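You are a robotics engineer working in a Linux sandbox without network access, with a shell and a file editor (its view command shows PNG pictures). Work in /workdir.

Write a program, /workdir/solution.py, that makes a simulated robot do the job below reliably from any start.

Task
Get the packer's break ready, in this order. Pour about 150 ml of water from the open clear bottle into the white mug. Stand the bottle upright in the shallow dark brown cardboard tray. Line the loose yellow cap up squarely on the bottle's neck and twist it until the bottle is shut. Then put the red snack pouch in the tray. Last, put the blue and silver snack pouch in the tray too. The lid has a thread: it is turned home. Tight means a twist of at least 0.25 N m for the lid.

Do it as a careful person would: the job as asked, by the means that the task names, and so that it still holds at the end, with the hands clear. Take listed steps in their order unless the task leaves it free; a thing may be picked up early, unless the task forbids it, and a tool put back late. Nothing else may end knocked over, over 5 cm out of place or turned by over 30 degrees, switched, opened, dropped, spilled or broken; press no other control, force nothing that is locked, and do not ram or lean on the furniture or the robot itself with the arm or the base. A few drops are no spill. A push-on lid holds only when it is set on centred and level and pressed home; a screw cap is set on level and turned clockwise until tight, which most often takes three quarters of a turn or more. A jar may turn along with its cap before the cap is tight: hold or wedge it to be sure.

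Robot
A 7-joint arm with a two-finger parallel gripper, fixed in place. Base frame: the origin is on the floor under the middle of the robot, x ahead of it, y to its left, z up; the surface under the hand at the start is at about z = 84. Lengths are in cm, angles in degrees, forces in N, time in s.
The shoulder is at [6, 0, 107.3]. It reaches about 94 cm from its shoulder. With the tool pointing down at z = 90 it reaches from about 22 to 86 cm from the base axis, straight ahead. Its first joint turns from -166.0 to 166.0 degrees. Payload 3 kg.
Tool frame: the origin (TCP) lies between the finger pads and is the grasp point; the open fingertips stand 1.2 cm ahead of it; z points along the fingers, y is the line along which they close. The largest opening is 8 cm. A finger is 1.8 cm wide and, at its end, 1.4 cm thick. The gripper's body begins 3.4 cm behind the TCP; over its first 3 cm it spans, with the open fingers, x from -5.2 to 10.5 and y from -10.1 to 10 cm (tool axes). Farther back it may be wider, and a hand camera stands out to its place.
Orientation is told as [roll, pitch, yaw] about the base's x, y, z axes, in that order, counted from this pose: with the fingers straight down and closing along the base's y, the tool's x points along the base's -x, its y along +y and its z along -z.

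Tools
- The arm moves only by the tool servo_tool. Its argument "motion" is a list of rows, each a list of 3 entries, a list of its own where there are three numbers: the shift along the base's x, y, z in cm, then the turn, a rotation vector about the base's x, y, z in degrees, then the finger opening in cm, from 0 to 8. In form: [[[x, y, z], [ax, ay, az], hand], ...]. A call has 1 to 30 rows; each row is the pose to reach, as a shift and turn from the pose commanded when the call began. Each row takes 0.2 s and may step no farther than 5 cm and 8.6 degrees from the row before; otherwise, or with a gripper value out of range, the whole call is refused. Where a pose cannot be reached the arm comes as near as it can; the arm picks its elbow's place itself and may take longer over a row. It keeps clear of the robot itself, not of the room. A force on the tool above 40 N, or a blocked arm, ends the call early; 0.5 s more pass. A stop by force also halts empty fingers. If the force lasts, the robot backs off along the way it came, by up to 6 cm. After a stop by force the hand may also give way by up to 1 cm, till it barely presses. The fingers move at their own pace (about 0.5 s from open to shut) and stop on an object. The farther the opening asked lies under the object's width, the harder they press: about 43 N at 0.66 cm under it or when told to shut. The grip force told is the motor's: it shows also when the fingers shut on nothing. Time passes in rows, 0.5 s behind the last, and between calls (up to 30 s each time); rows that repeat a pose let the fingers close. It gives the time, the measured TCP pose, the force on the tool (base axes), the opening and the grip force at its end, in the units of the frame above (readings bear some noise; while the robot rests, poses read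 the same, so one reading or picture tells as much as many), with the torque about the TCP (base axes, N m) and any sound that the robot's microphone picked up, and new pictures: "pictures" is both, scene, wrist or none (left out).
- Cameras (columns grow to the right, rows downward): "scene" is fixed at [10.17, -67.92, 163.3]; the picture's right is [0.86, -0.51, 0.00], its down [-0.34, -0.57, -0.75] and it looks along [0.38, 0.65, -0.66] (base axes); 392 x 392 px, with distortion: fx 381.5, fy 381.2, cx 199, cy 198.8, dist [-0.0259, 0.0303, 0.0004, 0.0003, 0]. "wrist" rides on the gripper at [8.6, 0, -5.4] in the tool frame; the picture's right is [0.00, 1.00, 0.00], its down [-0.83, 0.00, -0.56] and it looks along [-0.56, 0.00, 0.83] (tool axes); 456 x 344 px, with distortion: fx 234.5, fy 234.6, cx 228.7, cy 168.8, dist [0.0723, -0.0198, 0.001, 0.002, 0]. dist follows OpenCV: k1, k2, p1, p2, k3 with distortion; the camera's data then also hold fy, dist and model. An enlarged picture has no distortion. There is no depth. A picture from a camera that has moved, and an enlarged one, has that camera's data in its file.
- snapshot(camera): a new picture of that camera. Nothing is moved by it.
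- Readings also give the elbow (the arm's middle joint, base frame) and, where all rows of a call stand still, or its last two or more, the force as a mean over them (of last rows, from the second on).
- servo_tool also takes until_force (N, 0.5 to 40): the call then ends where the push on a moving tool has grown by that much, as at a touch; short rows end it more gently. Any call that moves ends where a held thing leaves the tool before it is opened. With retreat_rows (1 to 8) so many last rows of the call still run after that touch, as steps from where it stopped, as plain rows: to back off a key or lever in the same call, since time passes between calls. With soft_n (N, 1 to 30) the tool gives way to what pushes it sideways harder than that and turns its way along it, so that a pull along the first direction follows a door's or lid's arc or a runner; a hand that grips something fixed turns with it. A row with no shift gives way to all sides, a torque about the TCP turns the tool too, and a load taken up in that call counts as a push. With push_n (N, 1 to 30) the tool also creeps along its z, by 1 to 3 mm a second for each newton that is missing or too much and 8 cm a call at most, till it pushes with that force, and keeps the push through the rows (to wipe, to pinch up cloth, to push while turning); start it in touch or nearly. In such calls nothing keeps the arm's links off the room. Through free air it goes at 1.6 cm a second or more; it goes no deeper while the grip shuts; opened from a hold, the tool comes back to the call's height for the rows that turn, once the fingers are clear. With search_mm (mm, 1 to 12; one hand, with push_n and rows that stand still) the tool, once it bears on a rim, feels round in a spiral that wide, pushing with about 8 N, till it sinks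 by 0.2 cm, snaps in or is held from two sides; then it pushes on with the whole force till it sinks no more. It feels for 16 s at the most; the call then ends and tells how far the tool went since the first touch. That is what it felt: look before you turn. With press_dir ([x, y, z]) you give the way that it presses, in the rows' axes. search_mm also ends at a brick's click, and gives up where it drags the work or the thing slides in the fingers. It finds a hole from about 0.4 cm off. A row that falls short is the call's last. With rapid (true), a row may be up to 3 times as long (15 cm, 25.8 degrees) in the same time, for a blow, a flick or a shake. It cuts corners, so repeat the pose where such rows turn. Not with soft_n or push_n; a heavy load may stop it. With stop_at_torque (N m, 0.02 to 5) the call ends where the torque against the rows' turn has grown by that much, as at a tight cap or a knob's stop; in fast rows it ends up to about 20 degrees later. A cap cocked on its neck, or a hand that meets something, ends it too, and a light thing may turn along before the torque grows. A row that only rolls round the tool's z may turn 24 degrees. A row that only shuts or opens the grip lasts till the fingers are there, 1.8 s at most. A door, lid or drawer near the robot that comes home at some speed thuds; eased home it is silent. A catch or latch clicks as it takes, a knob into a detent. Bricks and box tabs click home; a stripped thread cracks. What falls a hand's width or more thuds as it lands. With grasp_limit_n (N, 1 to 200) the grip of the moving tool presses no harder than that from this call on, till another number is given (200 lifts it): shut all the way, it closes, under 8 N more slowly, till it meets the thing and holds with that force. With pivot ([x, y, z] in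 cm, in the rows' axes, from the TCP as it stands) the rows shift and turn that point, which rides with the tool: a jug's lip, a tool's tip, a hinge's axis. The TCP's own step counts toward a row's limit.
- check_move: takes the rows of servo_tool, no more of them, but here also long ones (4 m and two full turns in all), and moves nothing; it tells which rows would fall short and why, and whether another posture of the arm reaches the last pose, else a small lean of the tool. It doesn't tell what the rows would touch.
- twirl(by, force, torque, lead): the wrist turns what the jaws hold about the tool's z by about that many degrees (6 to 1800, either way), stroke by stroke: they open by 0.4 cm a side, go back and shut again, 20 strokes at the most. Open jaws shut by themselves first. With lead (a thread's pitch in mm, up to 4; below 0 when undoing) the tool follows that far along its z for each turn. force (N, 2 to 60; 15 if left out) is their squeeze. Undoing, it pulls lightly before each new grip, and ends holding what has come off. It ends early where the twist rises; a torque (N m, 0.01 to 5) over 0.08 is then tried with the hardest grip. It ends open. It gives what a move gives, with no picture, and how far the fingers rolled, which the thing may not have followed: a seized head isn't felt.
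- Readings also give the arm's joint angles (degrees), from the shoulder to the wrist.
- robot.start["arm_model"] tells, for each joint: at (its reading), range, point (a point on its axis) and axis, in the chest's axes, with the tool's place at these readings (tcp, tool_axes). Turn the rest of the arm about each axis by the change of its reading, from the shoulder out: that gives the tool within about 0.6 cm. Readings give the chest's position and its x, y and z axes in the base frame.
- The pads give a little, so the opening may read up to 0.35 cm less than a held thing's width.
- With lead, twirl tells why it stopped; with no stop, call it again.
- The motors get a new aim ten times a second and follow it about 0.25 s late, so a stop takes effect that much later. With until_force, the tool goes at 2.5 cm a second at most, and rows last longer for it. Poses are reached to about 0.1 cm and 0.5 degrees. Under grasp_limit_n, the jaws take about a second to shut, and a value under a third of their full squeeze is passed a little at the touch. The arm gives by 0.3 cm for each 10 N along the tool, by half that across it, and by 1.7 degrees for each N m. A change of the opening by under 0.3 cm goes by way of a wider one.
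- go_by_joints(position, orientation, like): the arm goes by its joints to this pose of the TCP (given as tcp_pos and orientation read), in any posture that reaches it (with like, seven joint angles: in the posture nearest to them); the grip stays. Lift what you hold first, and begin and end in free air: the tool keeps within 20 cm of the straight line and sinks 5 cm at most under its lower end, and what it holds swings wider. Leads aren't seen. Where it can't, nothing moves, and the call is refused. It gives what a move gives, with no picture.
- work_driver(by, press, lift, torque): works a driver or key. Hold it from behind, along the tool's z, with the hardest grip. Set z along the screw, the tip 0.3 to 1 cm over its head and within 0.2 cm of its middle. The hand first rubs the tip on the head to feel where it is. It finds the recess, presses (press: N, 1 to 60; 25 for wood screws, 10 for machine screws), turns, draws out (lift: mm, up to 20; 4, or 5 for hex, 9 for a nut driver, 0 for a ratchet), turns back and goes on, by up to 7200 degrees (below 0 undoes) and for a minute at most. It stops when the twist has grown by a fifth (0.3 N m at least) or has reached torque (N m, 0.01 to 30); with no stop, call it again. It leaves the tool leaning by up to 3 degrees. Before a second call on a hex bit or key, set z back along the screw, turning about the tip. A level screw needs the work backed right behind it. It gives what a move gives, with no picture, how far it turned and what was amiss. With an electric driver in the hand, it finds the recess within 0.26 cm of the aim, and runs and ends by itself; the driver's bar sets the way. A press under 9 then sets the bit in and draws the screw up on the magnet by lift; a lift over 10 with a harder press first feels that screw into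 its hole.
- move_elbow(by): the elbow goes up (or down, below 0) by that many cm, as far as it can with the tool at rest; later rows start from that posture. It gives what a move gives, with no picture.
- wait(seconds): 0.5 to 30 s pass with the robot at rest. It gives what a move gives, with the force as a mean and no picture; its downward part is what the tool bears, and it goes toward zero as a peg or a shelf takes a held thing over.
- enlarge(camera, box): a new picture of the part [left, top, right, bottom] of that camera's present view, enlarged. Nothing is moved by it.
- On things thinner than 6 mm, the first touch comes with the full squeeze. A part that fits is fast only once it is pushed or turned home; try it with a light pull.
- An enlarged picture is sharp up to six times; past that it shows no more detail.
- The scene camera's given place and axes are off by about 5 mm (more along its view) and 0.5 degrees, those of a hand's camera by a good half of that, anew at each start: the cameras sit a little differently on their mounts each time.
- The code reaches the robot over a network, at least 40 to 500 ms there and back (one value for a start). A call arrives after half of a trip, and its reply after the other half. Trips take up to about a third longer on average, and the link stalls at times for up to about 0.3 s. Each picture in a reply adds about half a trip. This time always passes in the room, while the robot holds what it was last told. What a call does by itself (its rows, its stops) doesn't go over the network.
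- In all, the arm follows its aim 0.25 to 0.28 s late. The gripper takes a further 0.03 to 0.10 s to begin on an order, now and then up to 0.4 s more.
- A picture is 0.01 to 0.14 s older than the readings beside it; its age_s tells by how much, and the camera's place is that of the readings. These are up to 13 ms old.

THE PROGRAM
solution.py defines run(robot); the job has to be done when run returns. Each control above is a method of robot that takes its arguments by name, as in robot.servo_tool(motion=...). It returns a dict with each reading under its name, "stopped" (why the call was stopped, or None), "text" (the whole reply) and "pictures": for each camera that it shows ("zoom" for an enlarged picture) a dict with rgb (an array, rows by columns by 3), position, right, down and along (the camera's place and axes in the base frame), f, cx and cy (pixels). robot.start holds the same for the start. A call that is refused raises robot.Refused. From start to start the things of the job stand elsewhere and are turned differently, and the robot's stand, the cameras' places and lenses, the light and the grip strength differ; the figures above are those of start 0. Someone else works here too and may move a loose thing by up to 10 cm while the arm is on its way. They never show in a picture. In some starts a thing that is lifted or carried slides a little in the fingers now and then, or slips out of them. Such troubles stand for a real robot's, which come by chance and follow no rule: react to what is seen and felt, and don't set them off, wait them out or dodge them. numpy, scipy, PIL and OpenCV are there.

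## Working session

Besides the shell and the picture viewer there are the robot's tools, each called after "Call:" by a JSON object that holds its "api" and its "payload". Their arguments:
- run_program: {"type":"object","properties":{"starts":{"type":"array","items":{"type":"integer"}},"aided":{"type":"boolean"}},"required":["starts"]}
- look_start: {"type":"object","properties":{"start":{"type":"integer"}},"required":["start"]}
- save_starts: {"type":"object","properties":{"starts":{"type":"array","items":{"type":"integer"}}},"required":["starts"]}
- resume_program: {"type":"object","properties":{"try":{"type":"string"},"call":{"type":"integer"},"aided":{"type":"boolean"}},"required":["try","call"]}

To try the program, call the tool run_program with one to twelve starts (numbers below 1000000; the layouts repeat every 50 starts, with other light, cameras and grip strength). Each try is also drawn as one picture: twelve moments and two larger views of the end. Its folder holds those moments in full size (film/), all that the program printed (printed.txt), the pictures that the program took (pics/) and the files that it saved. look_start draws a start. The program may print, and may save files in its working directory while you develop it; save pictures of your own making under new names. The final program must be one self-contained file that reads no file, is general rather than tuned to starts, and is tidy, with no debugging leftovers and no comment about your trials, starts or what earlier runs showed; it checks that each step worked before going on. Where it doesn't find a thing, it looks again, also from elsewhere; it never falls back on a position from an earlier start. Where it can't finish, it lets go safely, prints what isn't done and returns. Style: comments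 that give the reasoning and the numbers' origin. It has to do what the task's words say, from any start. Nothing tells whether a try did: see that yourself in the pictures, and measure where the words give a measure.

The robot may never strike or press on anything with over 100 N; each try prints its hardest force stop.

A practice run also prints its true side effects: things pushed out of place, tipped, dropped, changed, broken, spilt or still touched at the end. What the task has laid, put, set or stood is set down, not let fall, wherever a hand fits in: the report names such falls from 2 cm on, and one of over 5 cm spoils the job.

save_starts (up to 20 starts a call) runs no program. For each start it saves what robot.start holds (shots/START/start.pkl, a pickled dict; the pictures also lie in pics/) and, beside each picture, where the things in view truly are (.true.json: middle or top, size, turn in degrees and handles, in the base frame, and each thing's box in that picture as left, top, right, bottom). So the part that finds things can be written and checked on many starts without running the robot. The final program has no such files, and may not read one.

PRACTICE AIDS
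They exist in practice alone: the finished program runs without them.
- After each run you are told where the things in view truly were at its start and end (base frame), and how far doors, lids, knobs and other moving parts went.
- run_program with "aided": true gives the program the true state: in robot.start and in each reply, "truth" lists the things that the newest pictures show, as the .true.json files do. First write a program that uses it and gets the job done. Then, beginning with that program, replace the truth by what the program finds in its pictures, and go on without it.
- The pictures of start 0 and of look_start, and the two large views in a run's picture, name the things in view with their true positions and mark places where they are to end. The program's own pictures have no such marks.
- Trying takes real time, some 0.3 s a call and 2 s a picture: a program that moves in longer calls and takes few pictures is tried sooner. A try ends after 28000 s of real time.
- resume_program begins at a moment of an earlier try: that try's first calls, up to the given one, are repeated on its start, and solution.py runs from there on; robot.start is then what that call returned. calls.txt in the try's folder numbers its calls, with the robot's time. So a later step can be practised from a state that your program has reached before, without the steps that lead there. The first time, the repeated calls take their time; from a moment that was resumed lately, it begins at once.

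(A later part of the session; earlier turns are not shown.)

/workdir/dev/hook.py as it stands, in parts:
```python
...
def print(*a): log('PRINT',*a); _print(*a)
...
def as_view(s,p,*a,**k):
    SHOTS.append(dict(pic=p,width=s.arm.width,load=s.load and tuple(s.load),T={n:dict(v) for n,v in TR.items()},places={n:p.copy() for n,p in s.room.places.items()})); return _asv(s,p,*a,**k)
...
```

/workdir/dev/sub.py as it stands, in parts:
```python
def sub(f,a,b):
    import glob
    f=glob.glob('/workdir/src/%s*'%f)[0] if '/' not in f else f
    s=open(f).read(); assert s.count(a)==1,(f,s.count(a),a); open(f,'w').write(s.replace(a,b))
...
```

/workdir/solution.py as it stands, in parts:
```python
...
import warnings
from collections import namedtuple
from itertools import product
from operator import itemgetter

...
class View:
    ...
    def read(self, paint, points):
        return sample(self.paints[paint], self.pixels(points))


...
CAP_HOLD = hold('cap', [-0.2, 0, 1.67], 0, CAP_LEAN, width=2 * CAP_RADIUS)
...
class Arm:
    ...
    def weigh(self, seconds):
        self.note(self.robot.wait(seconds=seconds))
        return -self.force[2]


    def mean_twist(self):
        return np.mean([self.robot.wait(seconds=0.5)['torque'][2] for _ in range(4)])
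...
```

```bash
cd /workdir && for f in dev/aid.py dev/hook.py dev/build.py dev/sub.py dev/sh.py dev/pt.py dev/layouts.txt; do echo "=== $f"; cat $f; done
```

```text
=== dev/aid.py
import pickle,time
np.set_printoptions(precision=2,suppress=True,linewidth=200)
_log=open('log.txt','w')
def log(*a): _log.write(' '.join('%.2f'%x if isinstance(x,float) else str(x) for x in a)+'\n'); _log.flush()
NM={'water bottle':'bottle','mug':'mug','card tray':'tray','lid':'cap'}
TR={}
def truth(rep):
    for x in rep.get('truth') or []:
        n=('red' if max(x['size'])>13 else 'blue') if x['name']=='snack pouch' else NM.get(x['name'])
        if n: TR[n]=x
def tplace(n):
    v=TR[n]; p=np.array([*v['centre'][:2],84,v['yaw'],0])
    if n=='mug': p[:3]-=1.9*heading(p[3])
    return p
_note=Arm.note
def note(s,r): truth(r); s.reply=r; return _note(s,r)
Arm.note=note
=== dev/hook.py
import traceback,sys
_print=print
def print(*a): log('PRINT',*a); _print(*a)
SHOTS=[]; JOB=[]; DEPTH=[0]
def _fmt(x):
    if isinstance(x,Plan): return 'Plan(%.1f %s q%s)'%(x.cost,_fmt(x.details),x.joints.round().astype(int))
    if isinstance(x,Load): return '%s:%d/%d'%(x.name,round(np.degrees(np.arctan2(-x.axes[1,0],x.axes[1,1]))),round(np.degrees(np.arccos(np.clip(-x.axes[2,2],-1,1)))))
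    if isinstance(x,tuple): return '('+','.join(map(_fmt,x))+')'
    if isinstance(x,dict): return '{'+','.join('%s:%s'%(k,_fmt(v)) for k,v in x.items())+'}'
    if isinstance(x,list): return '[%d]'%len(x)
    if isinstance(x,float): return '%.2f'%x
    if callable(x): return 'f'
    return str(x)
def terr(n,p):
    if p is None or n not in TR: return ''
    e=p-tplace(n); m=180 if n=='tray' else 360
    return 'ERR %.2f %.2f %d'%(e[0],e[1],0 if n in('cap','bottle') else (e[3]+m/2)%m-m/2)+(' tilt%d'%TR[n]['tilt'] if TR[n]['tilt'] else '')
def tstr(n): return '%s%s y%d t%d'%(n,TR[n]['centre'],TR[n]['yaw'],TR[n]['tilt']) if n in TR else ''
def wrap(cls,name):
    f=getattr(cls,name)
    def g(s,*a,**k):
        t=time.process_time(); DEPTH[0]+=1
        if isinstance(s,Worker) and not JOB: JOB.append(s)
        try: r=f(s,*a,**k)
        finally: DEPTH[0]-=1
        j=JOB[0]; x=''
        if name in('inspect','still_there'): x=str(j.room.places[a[0]])+' '+terr(a[0],j.room.places[a[0]])
        if name=='survey': x='seat %s\n'%j.seat+'\n'.join('     %s %s %s'%(n,p,terr(n,p)) for n,p in j.room.places.items())
        if name in('take','check_hold','set_down') and j.load: x='w%.2f sq%.0f foot%s %s'%(j.arm.width,j.arm.squeeze,j.load_foot(),tstr(j.load.name))
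        log('%5.0f%s%s%s -> %s %s'%(j.arm.reply['clock'],' '*(1+DEPTH[0]),name,_fmt(a),_fmt(r),x),'cpu%.0f'%(time.process_time()-t) if time.process_time()-t>3 else '')
        return r
    setattr(cls,name,g)
for n in 'survey inspect still_there scene_place go let_go check_hold take set_down'.split(): wrap(Worker,n)
for n in 'corner_costs pour_water stand_bottle seat_cap tighten screw_cap stow'.split(): wrap(Job,n)
wrap(Arm,'weigh'); wrap(Arm,'mean_twist')
_fit=fit; BEST=[0]
def fit(*a,**k):
    r=_fit(*a,**k); BEST[0]=max(BEST[0],r[1])
    if sys._getframe(1).f_code.co_name=='still_there': _log.write('<%.2f #%d>'%(r[1],len(SHOTS)-1))
    return r
_locate=locate
def locate(views,name,*a,**k):
    BEST[0]=0; r=_locate(views,name,*a,**k); _log.write('<%s %.2f #%d>'%(name[:3],BEST[0],len(SHOTS)-1)); return r
_asv=Worker.as_view
def as_view(s,p,*a,**k):
    SHOTS.append(dict(pic=p,width=s.arm.width,load=s.load and tuple(s.load),T={n:dict(v) for n,v in TR.items()},places={n:p.copy() for n,p in s.room.places.items()})); return _asv(s,p,*a,**k)
Worker.as_view=as_view
def snapshot(s): r=s.robot.snapshot(camera='wrist'); truth(r); return r['pictures']['wrist']
Worker.snapshot=snapshot
_move=Arm.move
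def move(s,way,*a,**k):
    f0=s.force; r=_move(s,way,*a,**k)
    if 'stop_at_torque' in k: log('   TURN','F',f0.round(),s.force.round(),'T',s.reply['torque'],'w',s.width,tstr('bottle'),tstr('cap'),'rel %d'%((TR['bottle']['yaw']-TR['cap']['yaw'])%360) if 'cap' in TR else '',(s.stopped or '')[:34])
    elif not r and 'as much as was asked' not in s.stopped: log('   STOP',s.reply['clock'],s.tcp,s.stopped)
    elif r and length(s.tcp-way[-1][0])>1.5: log('   SHORT',s.reply['clock'],s.tcp,way[-1][0],s.joints)
    return r
Arm.move=move
_note2=Arm.note
def note2(s,r):
    for k in r:
        if 'sound' in k or 'heard' in k: log('   SOUND',r['clock'],k,r[k])
    return _note2(s,r)
Arm.note=note2
_run=run
def run(robot):
    try: _run(robot)
    except Exception: log(traceback.format_exc()); _print("CRASH")
    finally:
        j=JOB[0]; pickle.dump(dict(shots=SHOTS,grey=j.grey,seat=j.seat,H=(j.room.clutter<0).sum(2),places=j.room.places),open('shots.pkl','wb'))
=== dev/build.py
import sys,glob
parts=sorted(glob.glob('/workdir/src/p*.py'))
src='\n\n'.join(open(f).read().rstrip('\n')+'\n' for f in parts)
for f in sys.argv[1:]: src+='\n\n'+open('/workdir/dev/'+f).read()
open('/workdir/solution.py','w').write(src)
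compile(src,'solution.py','exec'); print(len(src.splitlines()),'lines')
=== dev/sub.py
def sub(f,a,b):
    import glob
    f=glob.glob('/workdir/src/%s*'%f)[0] if '/' not in f else f
    s=open(f).read(); assert s.count(a)==1,(f,s.count(a),a); open(f,'w').write(s.replace(a,b))
def between(f,a,z,b):
    import glob
    f=glob.glob('/workdir/src/%s*'%f)[0] if '/' not in f else f
    s=open(f).read(); assert s.count(a)==1,(f,s.count(a),a); i=s.index(a); j=s.index(z,i+1); open(f,'w').write(s[:i]+b+s[j:])
=== dev/sh.py
# show shots: python3 dev/sh.py run cols name i j k ...
import sys,pickle,glob,numpy as np,cv2
exec(''.join(open(f).read() for f in sorted(glob.glob('/workdir/src/p*.py'))))
np.set_printoptions(precision=2,suppress=True,linewidth=200)
def loadrun(run): return pickle.load(open(glob.glob('/workdir/runs/%s/shots.pkl'%run)[0],'rb'))
class FA: pass
def mkview(D,i,noload=False):
    s=D['shots'][i]; w=Worker.__new__(Worker); w.arm=FA(); w.arm.width=s['width']; w.grey=D['grey']; w.seat=D['seat']; w.load=None if noload or not s['load'] else Load(*s['load'])
    w.room=Room(); w.room.places=s['places']
    return w.as_view(s['pic'])
def tpl(T,n):
    v=T[n]; p=np.array([*v['centre'][:2],84,v['yaw'],0])
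    if n=='mug': p[:3]-=1.9*heading(p[3])
    return p
def grid(ims,cols):
    while len(ims)%cols: ims.append(ims[0]*0)
    return np.vstack([np.hstack(ims[k:k+cols]) for k in range(0,len(ims),cols)])
if __name__=='__main__':
    D=loadrun(sys.argv[1]); cols=int(sys.argv[2]); paint=sys.argv[3]; ims=[]
    for i in map(int,sys.argv[4:]):
        im=D['shots'][i]['pic']['rgb'].copy(); cv2.putText(im,str(i),(5,20),0,.7,(255,0,255),2); ims.append(im)
        if paint!='-':
            p=mkview(D,i).paints[paint]; q=np.repeat((np.nan_to_num(p)*255).clip(0,255).astype(np.uint8)[...,None],3,2); q[np.isnan(p)]=(0,0,120); ims.append(q)
    cv2.imwrite('/workdir/dev/t.png',grid(ims,cols)[...,::-1])
def mkroom(D,i=-1):
    r=Room(); r.places={k:v.copy() for k,v in D['shots'][i]['places'].items()}
    r.clutter=ndimage.distance_transform_edt(~(np.arange(70)<D['H'][...,None]))-.5; r.mapped=True; return r
=== dev/pt.py
import sys,time,pickle
exec(''.join(open('/workdir/src/'+f).read() for f in ('p0_head.py','p1_see.py','p2_plan.py','p3_ways.py')))
np.set_printoptions(precision=1,suppress=True,linewidth=170)
L=pickle.load(open('/workdir/dev/lay.pkl','rb')); BM=np.load('/workdir/dev/benchmap.npy')
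def room_of(s):
    r=Room(); r.places={k:np.r_[v,0] for k,v in L[s].items()}; c=r.places['cap']
    P=BM@turn(2,c[3]+90).T; I=np.round(P[:,:2]+c[:2]-MAP_CORNER[:2]).astype(int); ok=((I>=0)&(I<MAP_SIZE[:2])).all(1)
    H=np.zeros(MAP_SIZE[:2]); np.maximum.at(H,tuple(I[ok].T),P[ok,2]); H=ndimage.median_filter(H,3)
    r.clutter=ndimage.distance_transform_edt(~(np.arange(MAP_SIZE[2])<H[...,None]))-.5
    return r
def f(P): return '%5.1f'%P[0].cost if P else ' NONE'


def hd(h): z=h.axes[2]; return '%d/%d'%(round(np.degrees(np.arctan2(-h.axes[1,0],h.axes[1,1]))),round(np.degrees(np.arccos(-z[2]))))
if __name__=='__main__':
  for s in map(int,sys.argv[1:]) if sys.argv[1:] else range(40):
    r=room_of(s); P=r.places; o=[]; t0=time.time(); BH=BOTTLE_HOLDS[0][1]; r=r.supposing(bottle=None)
    S=Stowage(r.supposing(cap=None),['red','blue']); o.append('%d,%d %.0fs'%(len(S.tables[0]),len(S.tables[1]),time.time()-t0))
    for c in [(1,1),(1,-1),(-1,1),(-1,-1)]:
        A=r.plans(stand_options(BH,P['tray'],{c:0}),load=BH)
        r2=r.supposing(bottle=corner_place(P['tray'],c,0),cap=None)
        B=r2.plans(screw_options(CAP_HOLD,r2.places['bottle']),load=CAP_HOLD,ignore=['bottle'],opening=4)
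        t='[%4.1f'%(A[0].cost+B[0].cost) if A and B else '[--'
        if A and B:
            C=S.choices(r2)
            t+=' %4.1f %s %s'%(C[0][0],hd(C[0][1]),((C[0][2][:3]-P['tray'][:3])@turn(2,P['tray'][3]))[:2].round().astype(int)*c) if C else ' NO'
        o.append(t+']')
    print('%2d'%s,' '.join(o),'%.0fs'%(time.time()-t0),flush=True)
=== dev/layouts.txt
0 tcp [44.32, 15.26, 127.17] cam [ 10.17 -67.92 163.3 ] [ 0.38  0.65 -0.66] 381.5 234.5 [0.0, -0.01, 107.3]
     water bottle [37.3, -13.1, 94.6] [6.4, 6.4, 21.3] -179.0 0 [84.0, 105.3]
     mug [42.1, -35.1, 88.7] [11.6, 7.8, 9.5] -106.0 0 [84.0, 93.5]
     card tray inside [88.3, 2.0, 84.4] [18.2, 11.2] -63.0 None None
     snack pouch [70.0, 12.5, 91.1] [6.3, 5.1, 14.1] 124.0 0 [84.0, 98.1]
     card tray [88.3, 2.0, 86.7] [20.0, 13.0, 5.5] -63.0 0 [84.0, 89.5]
     snack pouch [40.6, -21.5, 89.5] [6.4, 4.9, 11.0] -155.0 0 [84.0, 95.0]
     lid [47.0, 10.0, 84.6] [3.2, 3.2, 1.3] -90.0 0 [84.0, 85.3]
1 tcp [40.89, -1.13, 121.6] cam [ 12.11 106.12 154.13] [ 0.38 -0.75 -0.54] 322.9 234.5 [0.01, -0.01, 107.29]
     water bottle [31.7, 22.5, 94.6] [6.4, 6.4, 21.3] 96.0 0 [84.0, 105.3]
     mug [28.2, 33.8, 88.7] [11.6, 7.8, 9.5] -129.0 0 [84.0, 93.5]
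     card tray inside [70.3, 59.9, 84.4] [18.2, 11.2] 100.0 None None
     snack pouch [45.3, 42.5, 91.1] [6.3, 5.1, 14.1] 80.0 0 [84.0, 98.1]
     card tray [70.3, 59.9, 86.7] [20.0, 13.0, 5.5] 100.0 0 [84.0, 89.5]
     snack pouch [44.4, 28.2, 89.5] [6.4, 4.9, 11.0] 132.0 0 [84.0, 95.0]
```

```bash
cd /workdir/dev && python3 - <<'E'
from sub import *
sub('p0','from collections import namedtuple\n','from collections import namedtuple\nfrom contextlib import suppress\n')
sub('p4','        return -self.force[2]\n\n\n','        return -self.force[2]\n\n')
sub('/workdir/dev/pt.py',"load=CAP_HOLD,ignore=['bottle'],opening=4","ignore=['bottle']")
sub('/workdir/dev/sh.py',"w.as_view(s['pic'])","w.as_view(s['pic'],w.load)")
E
cat > lint.py <<'E'
# undefined global names, unused top-level names / imports / methods, long lines
import ast,sys,builtins,dis,re
src=open('/workdir/solution.py').read(); code=compile(src,'s','exec')
ns={}; exec(code,ns)
def walk(c):
    for i in dis.get_instructions(c):
        if i.opname in('LOAD_GLOBAL',) and i.argval not in ns and not hasattr(builtins,i.argval): print('UNDEFINED',i.argval,c.co_name)
    for k in c.co_consts:
        if hasattr(k,'co_code'): walk(k)
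walk(code)
tree=ast.parse(src)
names=[n.name for n in ast.walk(tree) if isinstance(n,(ast.FunctionDef,ast.ClassDef))]+[k for k in ns if not k.startswith('__')]
for n in set(names):
    if len(re.findall(r'\b%s\b'%n,src))<2 and n not in('run',): print('UNUSED',n)
attrs={n.attr for n in ast.walk(tree) if isinstance(n,ast.Attribute) and isinstance(n.ctx,ast.Store)}|set(names)
for n in ast.walk(tree):
    if isinstance(n,ast.Attribute) and isinstance(n.ctx,ast.Load):
        b=ast.unparse(n.value)
        if b in('self','self.arm','arm','self.room','room','job') and n.attr not in attrs and n.attr!='SPOTS': print('ATTR?',b,n.attr,n.lineno)
for k,l in enumerate(src.splitlines()):
    if len(l)>120: print('LONG',k+1,len(l))
E
cd .. && python3 dev/build.py && python3 dev/lint.py; python3 dev/build.py aid.py hook.py; (timeout 3000 python3 dev/pt.py > dev/pt.out 2>&1 &)
```

```text
1481 lines
1571 lines
```

Call:
{"api": "run_program", "payload": {"starts": [0,30,10,2], "aided": true}}

```text
start 0: the program ran to its end; ended at 1050 s after 553 calls; force stops 0; side effects: none; picture: runs/019_start0/film.png
truly, at the start (base frame, cm): water bottle middle [37.3, -13.1, 94.6], turned -179.0 degrees; mug middle [42.1, -35.1, 88.7], turned -106.0 degrees; card tray inside top [88.3, 2.0, 84.4], turned -63.0 degrees; snack pouch middle [70.0, 12.5, 91.1], turned 124.0 degrees; card tray middle [88.3, 2.0, 86.7], turned -63.0 degrees; snack pouch middle [40.6, -21.5, 89.5], turned -155.0 degrees; lid middle [47.0, 10.0, 84.6], turned -90.0 degrees
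truly, at the end (base frame, cm): water bottle middle [87.7, -5.3, 95.0], turned 48.0 degrees; mug middle [42.1, -35.1, 88.7], turned -106.0 degrees; card tray inside top [87.9, 1.6, 84.4], turned -68.0 degrees; snack pouch middle [70.0, 12.5, 91.1], turned 124.0 degrees; card tray middle [87.9, 1.6, 86.7], turned -68.0 degrees; snack pouch middle [40.6, -21.5, 89.5], turned -155.0 degrees; lid middle [87.7, -5.3, 105.4], turned -140.0 degrees; small carton left flap middle [69.5, -39.3, 99.0], turned to 108.0 degrees (shut 0.0, open 110.0); labelled parcel middle [125.4, -6.6, 135.1], turned -90.0 degrees; wide carton right flap middle [87.6, 37.6, 104.0], turned to 226.2 degrees (shut 0.0, open 150.0); ochre carton right flap middle [86.2, 39.3, 110.3], turned to 217.2 degrees (shut 0.0, open 150.0)
truly, parts that move: tall carton front flap turns from 0 (shut) to 150 (open) degrees: 211.3 at the start, 211.3 to 211.3 on the way, 211.3 at the end; tall carton right flap turns from 0 (shut) to 150 (open) degrees: 213.3 at the start, 213.3 to 213.3 on the way, 213.3 at the end; large carton front flap turns from 0 (shut) to 150 (open) degrees: 213.3 at the start, 213.3 to 213.3 on the way, 213.3 at the end; ochre carton front flap turns from 0 (shut) to 150 (open) degrees: 218.2 at the start, 218.2 to 218.2 on the way, 218.2 at the end; wide carton front flap turns from 0 (shut) to 150 (open) degrees: 221.2 at the start, 221.2 to 221.2 on the way, 221.2 at the end; small carton left flap turns from 0 (shut) to 110 (open) degrees: 108 at the start, 108 to 108 on the way, 108 at the end; small carton front flap turns from 0 (shut) to 110 (open) degrees: 104 at the start, 104 to 104 on the way, 104 at the end; small carton back flap turns from 0 (shut) to 110 (open) degrees: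 102 at the start, 102 to 102 on the way, 102 at the end
Trouble: no clear way to the tray
Trouble: the cap does not get tight
Trouble: the cap does not get tight
Trouble: the cap does not get tight
Trouble: the cap does not get tight
Trouble: the cap does not get tight
Not done: shutting the bottle, putting the red pouch in the tray, putting the blue pouch in the tray

start 30: the program ran to its end; ended at 637 s after 311 calls; force stops 0; side effects: none; picture: runs/019_start30/film.png
truly, at the start (base frame, cm): water bottle middle [7.0, 41.9, 94.6], turned 29.0 degrees; mug middle [32.0, 26.1, 88.7], turned -4.0 degrees; card tray inside top [43.5, 50.4, 84.4], turned -121.0 degrees; snack pouch middle [30.2, 58.6, 91.1], turned -63.0 degrees; card tray middle [43.5, 50.4, 86.7], turned -121.0 degrees; snack pouch middle [50.2, 7.8, 89.5], turned 79.0 degrees; lid middle [15.5, 43.8, 84.6], turned -45.0 degrees
truly, at the end (base frame, cm): water bottle middle [37.7, 46.4, 95.0], turned 12.0 degrees; mug middle [32.0, 26.1, 88.7], turned -4.0 degrees; card tray inside top [43.3, 50.4, 84.4], turned -121.0 degrees; snack pouch middle [43.8, 51.1, 91.4], turned 88.0 degrees; card tray middle [43.3, 50.4, 86.7], turned -121.0 degrees; snack pouch middle [44.2, 56.8, 89.9], turned -151.0 degrees; lid middle [37.7, 46.4, 105.4], turned 67.0 degrees; huge carton right flap middle [24.4, 90.4, 97.5], turned to 241.0 degrees (shut 0.0, open 150.0); wide carton right flap middle [24.6, 92.1, 104.0], turned to 226.2 degrees (shut 0.0, open 150.0); ochre carton right flap middle [22.4, 92.3, 110.3], turned to 217.2 degrees (shut 0.0, open 150.0); large carton right flap middle [21.1, 94.2, 113.9], turned to 214.3 degrees (shut 0.0, open 150.0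); tall carton right flap middle [19.4, 95.8, 117.8], turned to 213.3 degrees (shut 0.0, open 150.0)
truly, parts that move: small carton front flap turns from 0 (shut) to 110 (open) degrees: 104 at the start, 104 to 104 on the way, 104 at the end; small carton left flap turns from 0 (shut) to 110 (open) degrees: 108 at the start, 108 to 108 on the way, 108 at the end; small carton back flap turns from 0 (shut) to 110 (open) degrees: 102 at the start, 102 to 102 on the way, 102 at the end; small carton right flap turns from 0 (shut) to 110 (open) degrees: 98 at the start, 98 to 98 on the way, 98 at the end; ochre carton right flap turns from 0 (shut) to 150 (open) degrees: 217.2 at the start, 217.2 to 217.2 on the way, 217.2 at the end; wide carton right flap turns from 0 (shut) to 150 (open) degrees: 226.2 at the start, 226.2 to 226.2 on the way, 226.2 at the end; huge carton right flap turns from 0 (shut) to 150 (open) degrees: 241 at the start, 241 to 241 on the way, 241 at the end; large carton right flap turns from 0 (shut) to 150 (open) degrees: 214.3 at the start, 214.3 to 214.3 on the way, 214.3 at the end
Trouble: the tray has been moved
The break is ready.

start 10: the program ran to its end; ended at 840 s after 474 calls; force stops 0; side effects: none; picture: runs/019_start10/film.png
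truly, at the start (base frame, cm): water bottle middle [40.1, 40.1, 94.6], turned 167.0 degrees; mug middle [57.4, 26.1, 88.7], turned 27.0 degrees; card tray inside top [62.2, 50.0, 84.4], turned 76.0 degrees; snack pouch middle [51.0, 62.6, 91.1], turned 42.0 degrees; card tray middle [62.2, 50.0, 86.7], turned 76.0 degrees; snack pouch middle [64.9, 5.9, 89.5], turned -127.0 degrees; small carton front flap middle [75.1, 13.6, 99.5], turned to 104.0 degrees (shut 0.0, open 110.0); small carton left flap middle [73.4, 24.9, 99.0], turned to 108.0 degrees (shut 0.0, open 110.0)
truly, at the end (base frame, cm): water bottle middle [63.1, 42.0, 95.0], turned -87.0 degrees; mug middle [57.4, 26.1, 88.7], turned 27.0 degrees; card tray inside top [62.8, 49.0, 84.4], turned 68.0 degrees; snack pouch middle [51.0, 62.6, 91.1], turned 42.0 degrees; card tray middle [62.8, 49.0, 86.7], turned 68.0 degrees; snack pouch middle [64.9, 5.9, 89.5], turned -127.0 degrees; lid middle [63.1, 42.0, 105.4], turned 163.0 degrees; small carton left flap middle [73.4, 24.9, 99.0], turned to 108.0 degrees (shut 0.0, open 110.0); small carton back flap middle [84.6, 23.1, 99.5], turned to 102.0 degrees (shut 0.0, open 110.0); small carton front flap middle [75.1, 13.6, 99.5], turned to 104.0 degrees (shut 0.0, open 110.0); small carton middle [79.9, 18.4, 90.2], turned -45.0 degrees; small carton right flap middle [86.1, 12.2, 99.1], turned to 98.0 degrees (shut 0.0, open 110.0)
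truly, parts that move: small carton front flap turns from 0 (shut) to 110 (open) degrees: 104 at the start, 104 to 104 on the way, 104 at the end; small carton left flap turns from 0 (shut) to 110 (open) degrees: 108 at the start, 108 to 108 on the way, 108 at the end; small carton back flap turns from 0 (shut) to 110 (open) degrees: 102 at the start, 102 to 102 on the way, 102 at the end; small carton right flap turns from 0 (shut) to 110 (open) degrees: 98 at the start, 98 to 98 on the way, 98 at the end; ctrl key slides from 0 (shut) to 3 (open) mm: -0 at the start, -0 to -0 on the way, -0 at the end; shift key slides from 0 (shut) to 3 (open) mm: -0 at the start, -0 to -0 on the way, -0 at the end; alt key slides from 0 (shut) to 3 (open) mm: -0 at the start, -0 to -0 on the way, -0 at the end; caps key slides from 0 (shut) to 3 (open) mm: -0 at the start, -0 to -0 on the way, -0 at the end
Trouble: the cap does not get tight
Trouble: the cap does not get tight
Trouble: the cap does not get tight
Trouble: the cap does not get tight
Trouble: the cap does not get tight
Not done: shutting the bottle, putting the red pouch in the tray, putting the blue pouch in the tray

start 2: the program ran to its end; ended at 1045 s after 643 calls; force stops 0; side effects: none; picture: runs/019_start2/film.png
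truly, at the start (base frame, cm): water bottle middle [50.1, 25.3, 94.6], turned 155.0 degrees; mug middle [44.2, 12.3, 88.7], turned 177.0 degrees; card tray inside top [67.5, 49.6, 84.4], turned 150.0 degrees; snack pouch middle [52.7, 61.1, 91.1], turned 101.0 degrees; card tray middle [67.5, 49.6, 86.7], turned 150.0 degrees; snack pouch middle [61.6, -6.4, 89.5], turned -70.0 degrees; lid middle [22.6, 43.8, 84.6], turned -45.0 degrees; ochre carton right flap middle [29.6, 92.3, 110.3], turned to 217.2 degrees (shut 0.0, open 150.0)
truly, at the end (base frame, cm): water bottle middle [70.7, 42.9, 95.0], turned -142.0 degrees; mug middle [44.2, 12.3, 88.7], turned 177.0 degrees; card tray inside top [67.1, 48.8, 84.4], turned 145.0 degrees; snack pouch middle [65.9, 48.7, 91.4], turned 64.0 degrees; card tray middle [67.1, 48.8, 86.7], turned 145.0 degrees; snack pouch middle [60.2, 49.5, 89.9], turned -92.0 degrees; lid middle [70.7, 42.9, 105.4], turned 118.0 degrees; small carton left flap middle [73.4, 24.9, 99.0], turned to 108.0 degrees (shut 0.0, open 110.0); small carton back flap middle [84.6, 23.1, 99.5], turned to 102.0 degrees (shut 0.0, open 110.0); wide carton right flap middle [31.7, 92.1, 104.0], turned to 226.2 degrees (shut 0.0, open 150.0); huge carton right flap middle [31.5, 90.4, 97.5], turned to 241.0 degrees (shut 0.0, open 150.0)
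truly, parts that move: ochre carton right flap turns from 0 (shut) to 150 (open) degrees: 217.2 at the start, 217.2 to 217.2 on the way, 217.2 at the end; small carton front flap turns from 0 (shut) to 110 (open) degrees: 104 at the start, 104 to 104 on the way, 104 at the end; small carton left flap turns from 0 (shut) to 110 (open) degrees: 108 at the start, 108 to 108 on the way, 108 at the end; small carton back flap turns from 0 (shut) to 110 (open) degrees: 102 at the start, 102 to 102 on the way, 102 at the end; small carton right flap turns from 0 (shut) to 110 (open) degrees: 98 at the start, 98 to 98 on the way, 98 at the end; ctrl key slides from 0 (shut) to 3 (open) mm: -0 at the start, -0 to -0 on the way, -0 at the end; shift key slides from 0 (shut) to 3 (open) mm: -0 at the start, -0 to -0 on the way, -0 at the end; alt key slides from 0 (shut) to 3 (open) mm: -0 at the start, -0 to -0 on the way, -0 at the end
Trouble: the cap does not get tight
Trouble: the cap does not get tight
Trouble: the cap does not get tight
Trouble: the tray has been moved
Trouble: the tray has been moved
The break is ready.
```

```bash
cd /workdir; cut -c1-250 runs/019_start30/log.txt
```

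```text
<bot 0.47 #14><mug 0.79 #14><tra 0.84 #14><cap 0.88 #14><red 0.83 #14><blu 1.39 #14>   43 survey([6]) -> None seat [ 0.1   0.17 -0.17  0.12]
     bottle [ 6.84 41.7  84.    0.    0.  ] ERR -0.16 -0.20 0
     mug [29.96 26.12 84.   -1.81  0.  ] ERR -0.15 -0.11 2
     tray [43.21 50.17 84.   58.92  0.  ] ERR -0.29 -0.23 0
     cap [15.21 43.56 84.    0.    0.  ] ERR -0.29 -0.24 0
     red [ 30.05  58.29  84.   293.75   0.  ] ERR -0.15 -0.31 -3
     blue [50.01  7.83 84.   77.31  0.  ] ERR -0.19 0.03 -1 cpu32
   82   go([47]) -> Plan(0.5 (bottle:180/90,-180) q[ 60   6 -10 124  63 120  42])  
<1.20 #15>   83   still_there(bottle) -> True [ 6.91 41.85 84.    0.    0.  ] ERR -0.09 -0.05 0 
<0.66 #16>   87   still_there(bottle) -> True [ 6.86 41.82 84.    0.    0.  ] ERR -0.14 -0.08 0 
<0.92 #17>   88   still_there(bottle) -> True [ 6.86 41.92 84.    0.    0.  ] ERR -0.14 0.02 0 
   94  take(bottle,f) -> None w6.01 sq38 foot[ 6.84 41.89 95.98] bottle[6.9, 41.9, 106.6] y29 t0 
  100   go([73]) -> Plan(1.2 None q[ 38   2 -64 137  26 130  15])  
<mug 0.71 #19>  102  inspect(mug) -> False [29.96 26.12 84.   -1.81  0.  ] ERR -0.15 -0.11 2 
<mug 0.77 #19>  102  scene_place(mug) -> [29.08 25.71 84.   -2.75  0.  ]  
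  108  go([37]) -> Plan(0.6 (-75,-1) q[ 67   6   9 124 -42 132 -30])  
<mug 0.77 #19>  108  scene_place(mug) -> [29.08 25.68 84.   -2.16  0.  ]  
  108  check_hold([0. 0. 3.]) -> None w6.01 sq39 foot[27.46 25.36 99.74] bottle[27.5, 25.5, 110.3] y134 t0 
  138  weigh(25) -> 4.14  
  152  weigh(6) -> 3.46  
  160  weigh(8) -> 3.17  
  169  weigh(6) -> 2.92  
  190  weigh(20) -> 2.86  
  198  weigh(6) -> 2.73  
  219  weigh(20) -> 2.61  
  224 pour_water() -> None  cpu4
  229   go([48]) -> Plan(1.3 None q[ 90  29  22 110 -54 127 -26])  
<tra 0.67 #22>  231  inspect(tray) -> False [43.21 50.17 84.   58.92  0.  ] ERR -0.29 -0.23 0 
<tra 1.00 #22>  231  scene_place(tray) -> [42.25 50.05 84.   59.69  0.  ]  
  231  corner_costs() -> {(1, 1):2.96,(1, -1):2.83,(-1, 1):2.41,(-1, -1):2.31}  cpu77
  269  go([91]) -> Plan(4.3 ((-1,1),-180) q[ 17  48  31  66  50 130  66])  
<tra 1.00 #22>  269  scene_place(tray) -> [42.09 50.04 84.   59.29  0.  ]  
  270  check_hold([0. 0. 3.]) -> None w5.97 sq38 foot[39.46 46.53 96.47] bottle[39.5, 46.6, 107.0] y29 t0 
  276  set_down(10) -> 84.53 w5.97 sq38 foot[39.5  46.7  84.53] bottle[39.6, 46.7, 95.1] y29 t0 
  281  set_down(1.20) -> 84.54 w5.97 sq38 foot[37.63 46.2  84.54] bottle[37.7, 46.2, 95.1] y29 t0 
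  289   go([226]) -> Plan(0.2 None q[ 10  20  44  82  14 104  56])  
<bot 1.30 #25>  291  inspect(bottle) -> False [37.86 46.22 84.4   0.    0.  ] ERR 0.06 -0.08 0 
  294   go([211]) -> Plan(0.7 None q[12 37 48 77  2 96 58])  
<tra 0.71 #27>  296  inspect(tray) -> False [43.29 50.29 84.   58.43  0.  ] ERR -0.11 -0.11 0 
  296 stand_bottle() -> None  cpu79
  302   go([69]) -> Plan(0.4 (cap:180/34,-90) q[ 69   6  12 114  -6  94  -7])  
<0.84 #28>  303   still_there(cap) -> True [15.63 43.99 84.    0.    0.  ] ERR 0.13 0.19 0 
<0.74 #29>  307   still_there(cap) -> True [15.59 43.97 84.    0.    0.  ] ERR 0.09 0.17 0 
<0.78 #30>  309   still_there(cap) -> True [15.61 43.9  84.    0.    0.  ] ERR 0.11 0.10 0 
  318  take(cap,f) -> None w3.09 sq39 foot[15.6  43.89 96.02] cap[15.6, 43.8, 96.7] y-45 t0 
  322  go([173]) -> Plan(0.2 (-60,100) q[ 41  23  37  82 -37 105 -43])  
<1.16 #31>  323  still_there(bottle) -> True [37.82 46.23 84.4   0.    0.  ] ERR 0.02 -0.07 0 
<1.09 #32>  325  still_there(bottle) -> True [37.84 46.19 84.4   0.    0.  ] ERR 0.04 -0.11 0 
  325   check_hold([ 0.5  -0.87  0.  ]) -> None w3.09 sq39 foot[ 35.14  50.89 107.2 ] cap[35.1, 51.0, 107.9] y-14 t0 
  332   set_down(2) -> 105.05 w3.09 sq39 foot[ 37.79  46.29 105.05] cap[37.8, 46.4, 105.7] y-14 t0 
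  332  seat_cap(-60) -> None  
   TURN F [-0.  1.  7.] [0. 0. 6.] T [0.04, 0.05, 0.01] w 3.04 bottle[37.9, 46.3, 95.0] y23 t0 cap[37.9, 46.3, 105.6] y-114 t0 rel 137 
<0.68 #34>  346  still_there(cap) -> True [ 37.94  46.2  104.92   0.     0.  ] ERR 0.04 -0.10 0 
   TURN F [ 0. -1.  7.] [-0. -0.  9.] T [-0.05, 0.07, 0.04] w 3.05 bottle[38.0, 46.3, 95.0] y21 t0 cap[38.1, 46.3, 105.5] y146 t0 rel 235 
<0.67 #35>  361  still_there(cap) -> True [ 37.98  46.22 104.8    0.     0.  ] ERR 0.08 -0.08 0 
   TURN F [-0. -1.  9.] [-1. -1.  9.] T [-0.05, 0.1, 0.04] w 3.05 bottle[38.0, 46.4, 95.0] y21 t0 cap[38.0, 46.4, 105.4] y96 t0 rel 285 
<0.69 #36>  374  still_there(cap) -> True [ 37.98  46.27 104.74   0.     0.  ] ERR 0.08 -0.13 0 
   TURN F [ 2. -3. 28.] [-1.  1.  2.] T [0.09, 0.01, 0.0] w 3.05 bottle[37.4, 47.1, 95.1] y12 t4 cap[37.2, 47.7, 105.5] y67 t4 rel 305 stopped in row 13: the torque grew
  391  tighten(100) -> True  
  394  let_go() -> None  
  398   go([219]) -> Plan(0.3 None q[ 90   0 -22 102 -34  84 -77])  
<cap 0.59 #38>  400  inspect(cap) -> False [ 37.57  46.28 104.74   0.     0.  ] ERR -0.13 -0.12 0 
  400 screw_cap() -> None  
  404   go([210]) -> Plan(0.3 None q[ 109    9  -53  116  -31   44 -102])  
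<tra 0.78 #40>  406  inspect(tray) -> False [43.29 50.31 84.   58.36  0.  ] ERR -0.01 -0.09 0 
  409   go([129]) -> Plan(0.7 None q[  71    6   -4  127  -38   19 -125])  
<red 0.79 #42>  411  inspect(red) -> False [ 30.13  58.61  84.   297.85   0.  ] ERR -0.07 0.01 0 
  440   go([12]) -> Plan(7.4 (red:-90/38,0) q[  89   -6  -13  125  -45   43 -103])  
<0.86 #43><0.80 #43>  441   still_there(red) -> True [ 30.09  58.61  84.   297.83   0.  ] ERR -0.11 0.01 0 
<0.88 #44><0.81 #44>  445   still_there(red) -> True [ 30.08  58.59  84.   298.27   0.  ] ERR -0.12 -0.01 1 
<0.83 #45><0.80 #45>  447   still_there(red) -> True [ 30.14  58.57  84.   297.12   0.  ] ERR -0.06 -0.03 0 
  454  take(red,f) -> None w5.99 sq10 foot[30.15 58.51 96.09] red[30.2, 58.5, 103.2] y-63 t0 cpu24
  479  go([119]) -> Plan(8.3 [43.82 51.16 84.4  88.36  0.  ] q[ 58  39 -26  55  41 117  44])  
<0.47 #46>  479  still_there(tray) -> True [43.67 50.32 84.   59.17  0.  ] ERR 0.37 -0.08 0 
  486  set_down(10) -> 84.39 w5.98 sq9 foot[43.92 51.21 84.39] red[43.8, 51.2, 91.5] y88 t1 
  493   go([115]) -> Plan(0.4 None q[ 60  35 -21  74  33 100  38])  
<red 0.65 #48>  495  inspect(red) -> False [43.62 51.02 84.4  86.19  0.  ] ERR -0.18 -0.08 -1 
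  500   go([205]) -> Plan(0.4 None q[28 25 21 85 21 88 59])  
<tra 0.67 #50>  502  inspect(tray) -> False [43.26 50.05 84.   58.95  0.  ] ERR -0.04 -0.35 0 
  502 stow(red,blue) -> None  cpu46
  505   go([212]) -> Plan(0.5 None q[27 24 22 86 21 88 59])  
<tra 0.68 #52>  507  inspect(tray) -> False [43.26 50.07 84.   58.86  0.  ] ERR -0.04 -0.33 0 
  512   go([304]) -> Plan(0.1 None q[-21   1  23 115  17  93  28])  
<blu 1.27 #54>  514  inspect(blue) -> False [50.32  7.6  84.   79.13  0.  ] ERR 0.12 -0.20 0 
  520   go([30]) -> Plan(6.5 (blue:-90/38,0) q[-11  16  16  92   6 109  17])  
<1.41 #55><1.31 #55>  521   still_there(blue) -> True [50.32  7.6  84.   78.85  0.  ] ERR 0.12 -0.20 0 
<1.26 #56><1.29 #56>  525   still_there(blue) -> True [50.3   7.62 84.   78.38  0.  ] ERR 0.10 -0.18 0 
<1.16 #57><1.25 #57>  527   still_there(blue) -> True [50.29  7.64 84.   78.6   0.  ] ERR 0.09 -0.16 0 
  534  take(blue,f) -> None w6.04 sq12 foot[50.33  7.52 96.04] blue[50.2, 7.5, 101.5] y78 t0 
  540  go([8]) -> Plan(11.5 [48.85 53.71 84.4  73.86  0.  ] q[ 37  43   7  53  28 104  62])  
<0.29 #58>  540  still_there(tray) -> False [43.26 50.07 84.   58.86  0.  ] ERR -0.04 -0.33 0 
PRINT Trouble: the tray has been moved
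  547  go([65]) -> Plan(0.1 45 q[ 33  -1 -35 115  24  95  39])  
  556  set_down(20.06) -> 83.95 w6.07 sq11 foot[50.42  7.6  83.95] blue[50.3, 7.7, 89.5] y44 t0 
  560 let_go() -> None  
  563  go([218]) -> Plan(0.2 None q[ 78  -3 -33 106  33  78  82])  
<cap 0.58 #60>  565 inspect(bottle) -> False [37.75 46.34 84.4   0.    0.  ] ERR 0.05 -0.06 0 
  569  go([103]) -> Plan(0.4 None q[ 59  35 -20  75  33  99  38])  
<red 0.65 #62>  571 inspect(red) -> False [43.77 50.74 84.4  92.43  0.  ] ERR -0.03 -0.36 4 
  576   go([210]) -> Plan(0.6 None q[ 62  30 -22  75  33 103  39])  
<tra 0.68 #64>  578  inspect(tray) -> False [43.3  50.24 84.   57.84  0.  ] ERR -0.00 -0.16 -1 
  582   go([304]) -> Plan(0.2 None q[ 44   2 -43 114  18  94  27])  
<blu 1.29 #66>  584  inspect(blue) -> False [50.28  7.52 84.   43.84  0.  ] ERR -0.02 -0.18 0 
  592   go([30]) -> Plan(4.8 (blue:-90/38,0) q[ 32   6 -40 107  26  99  34])  
<1.42 #67><1.33 #67>  593   still_there(blue) -> True [50.29  7.56 84.   43.28  0.  ] ERR -0.01 -0.14 0 
<1.28 #68><1.31 #68>  597   still_there(blue) -> True [50.31  7.58 84.   42.72  0.  ] ERR 0.01 -0.12 -1 
<1.14 #69><1.29 #69>  598   still_there(blue) -> True [50.29  7.58 84.   43.    0.  ] ERR -0.01 -0.12 0 
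  606  take(blue,f) -> None w6.09 sq11 foot[50.35  7.55 96.04] blue[50.2, 7.5, 101.6] y44 t0 cpu4
  612  go([10]) -> Plan(8.8 [ 44.04  56.86  84.4  207.84   0.  ] q[ 56  52  28  39 -51 118 -53])  
<0.59 #70>  612  still_there(tray) -> True [43.34 50.43 84.   58.03  0.  ] ERR 0.04 0.03 0 
  619  set_down(10) -> 84.36 w6.03 sq10 foot[44.13 56.91 84.36] blue[44.2, 56.9, 89.9] y-151 t1 
  627   go([179]) -> Plan(0.2 None q[ 79  21 -18  95 -31  61 -88])  
<blu 1.18 #72>  629  inspect(blue) -> False [ 44.5   56.99  84.4  215.97   0.  ] ERR 0.30 0.19 6 
  634   go([209]) -> Plan(0.3 None q[ 108    9  -52  115  -31   44 -102])  
<tra 0.68 #74>  636  inspect(tray) -> False [43.35 50.29 84.   58.15  0.  ] ERR 0.05 -0.11 0 
  636 stow(blue) -> None  cpu8
PRINT The break is ready.
```

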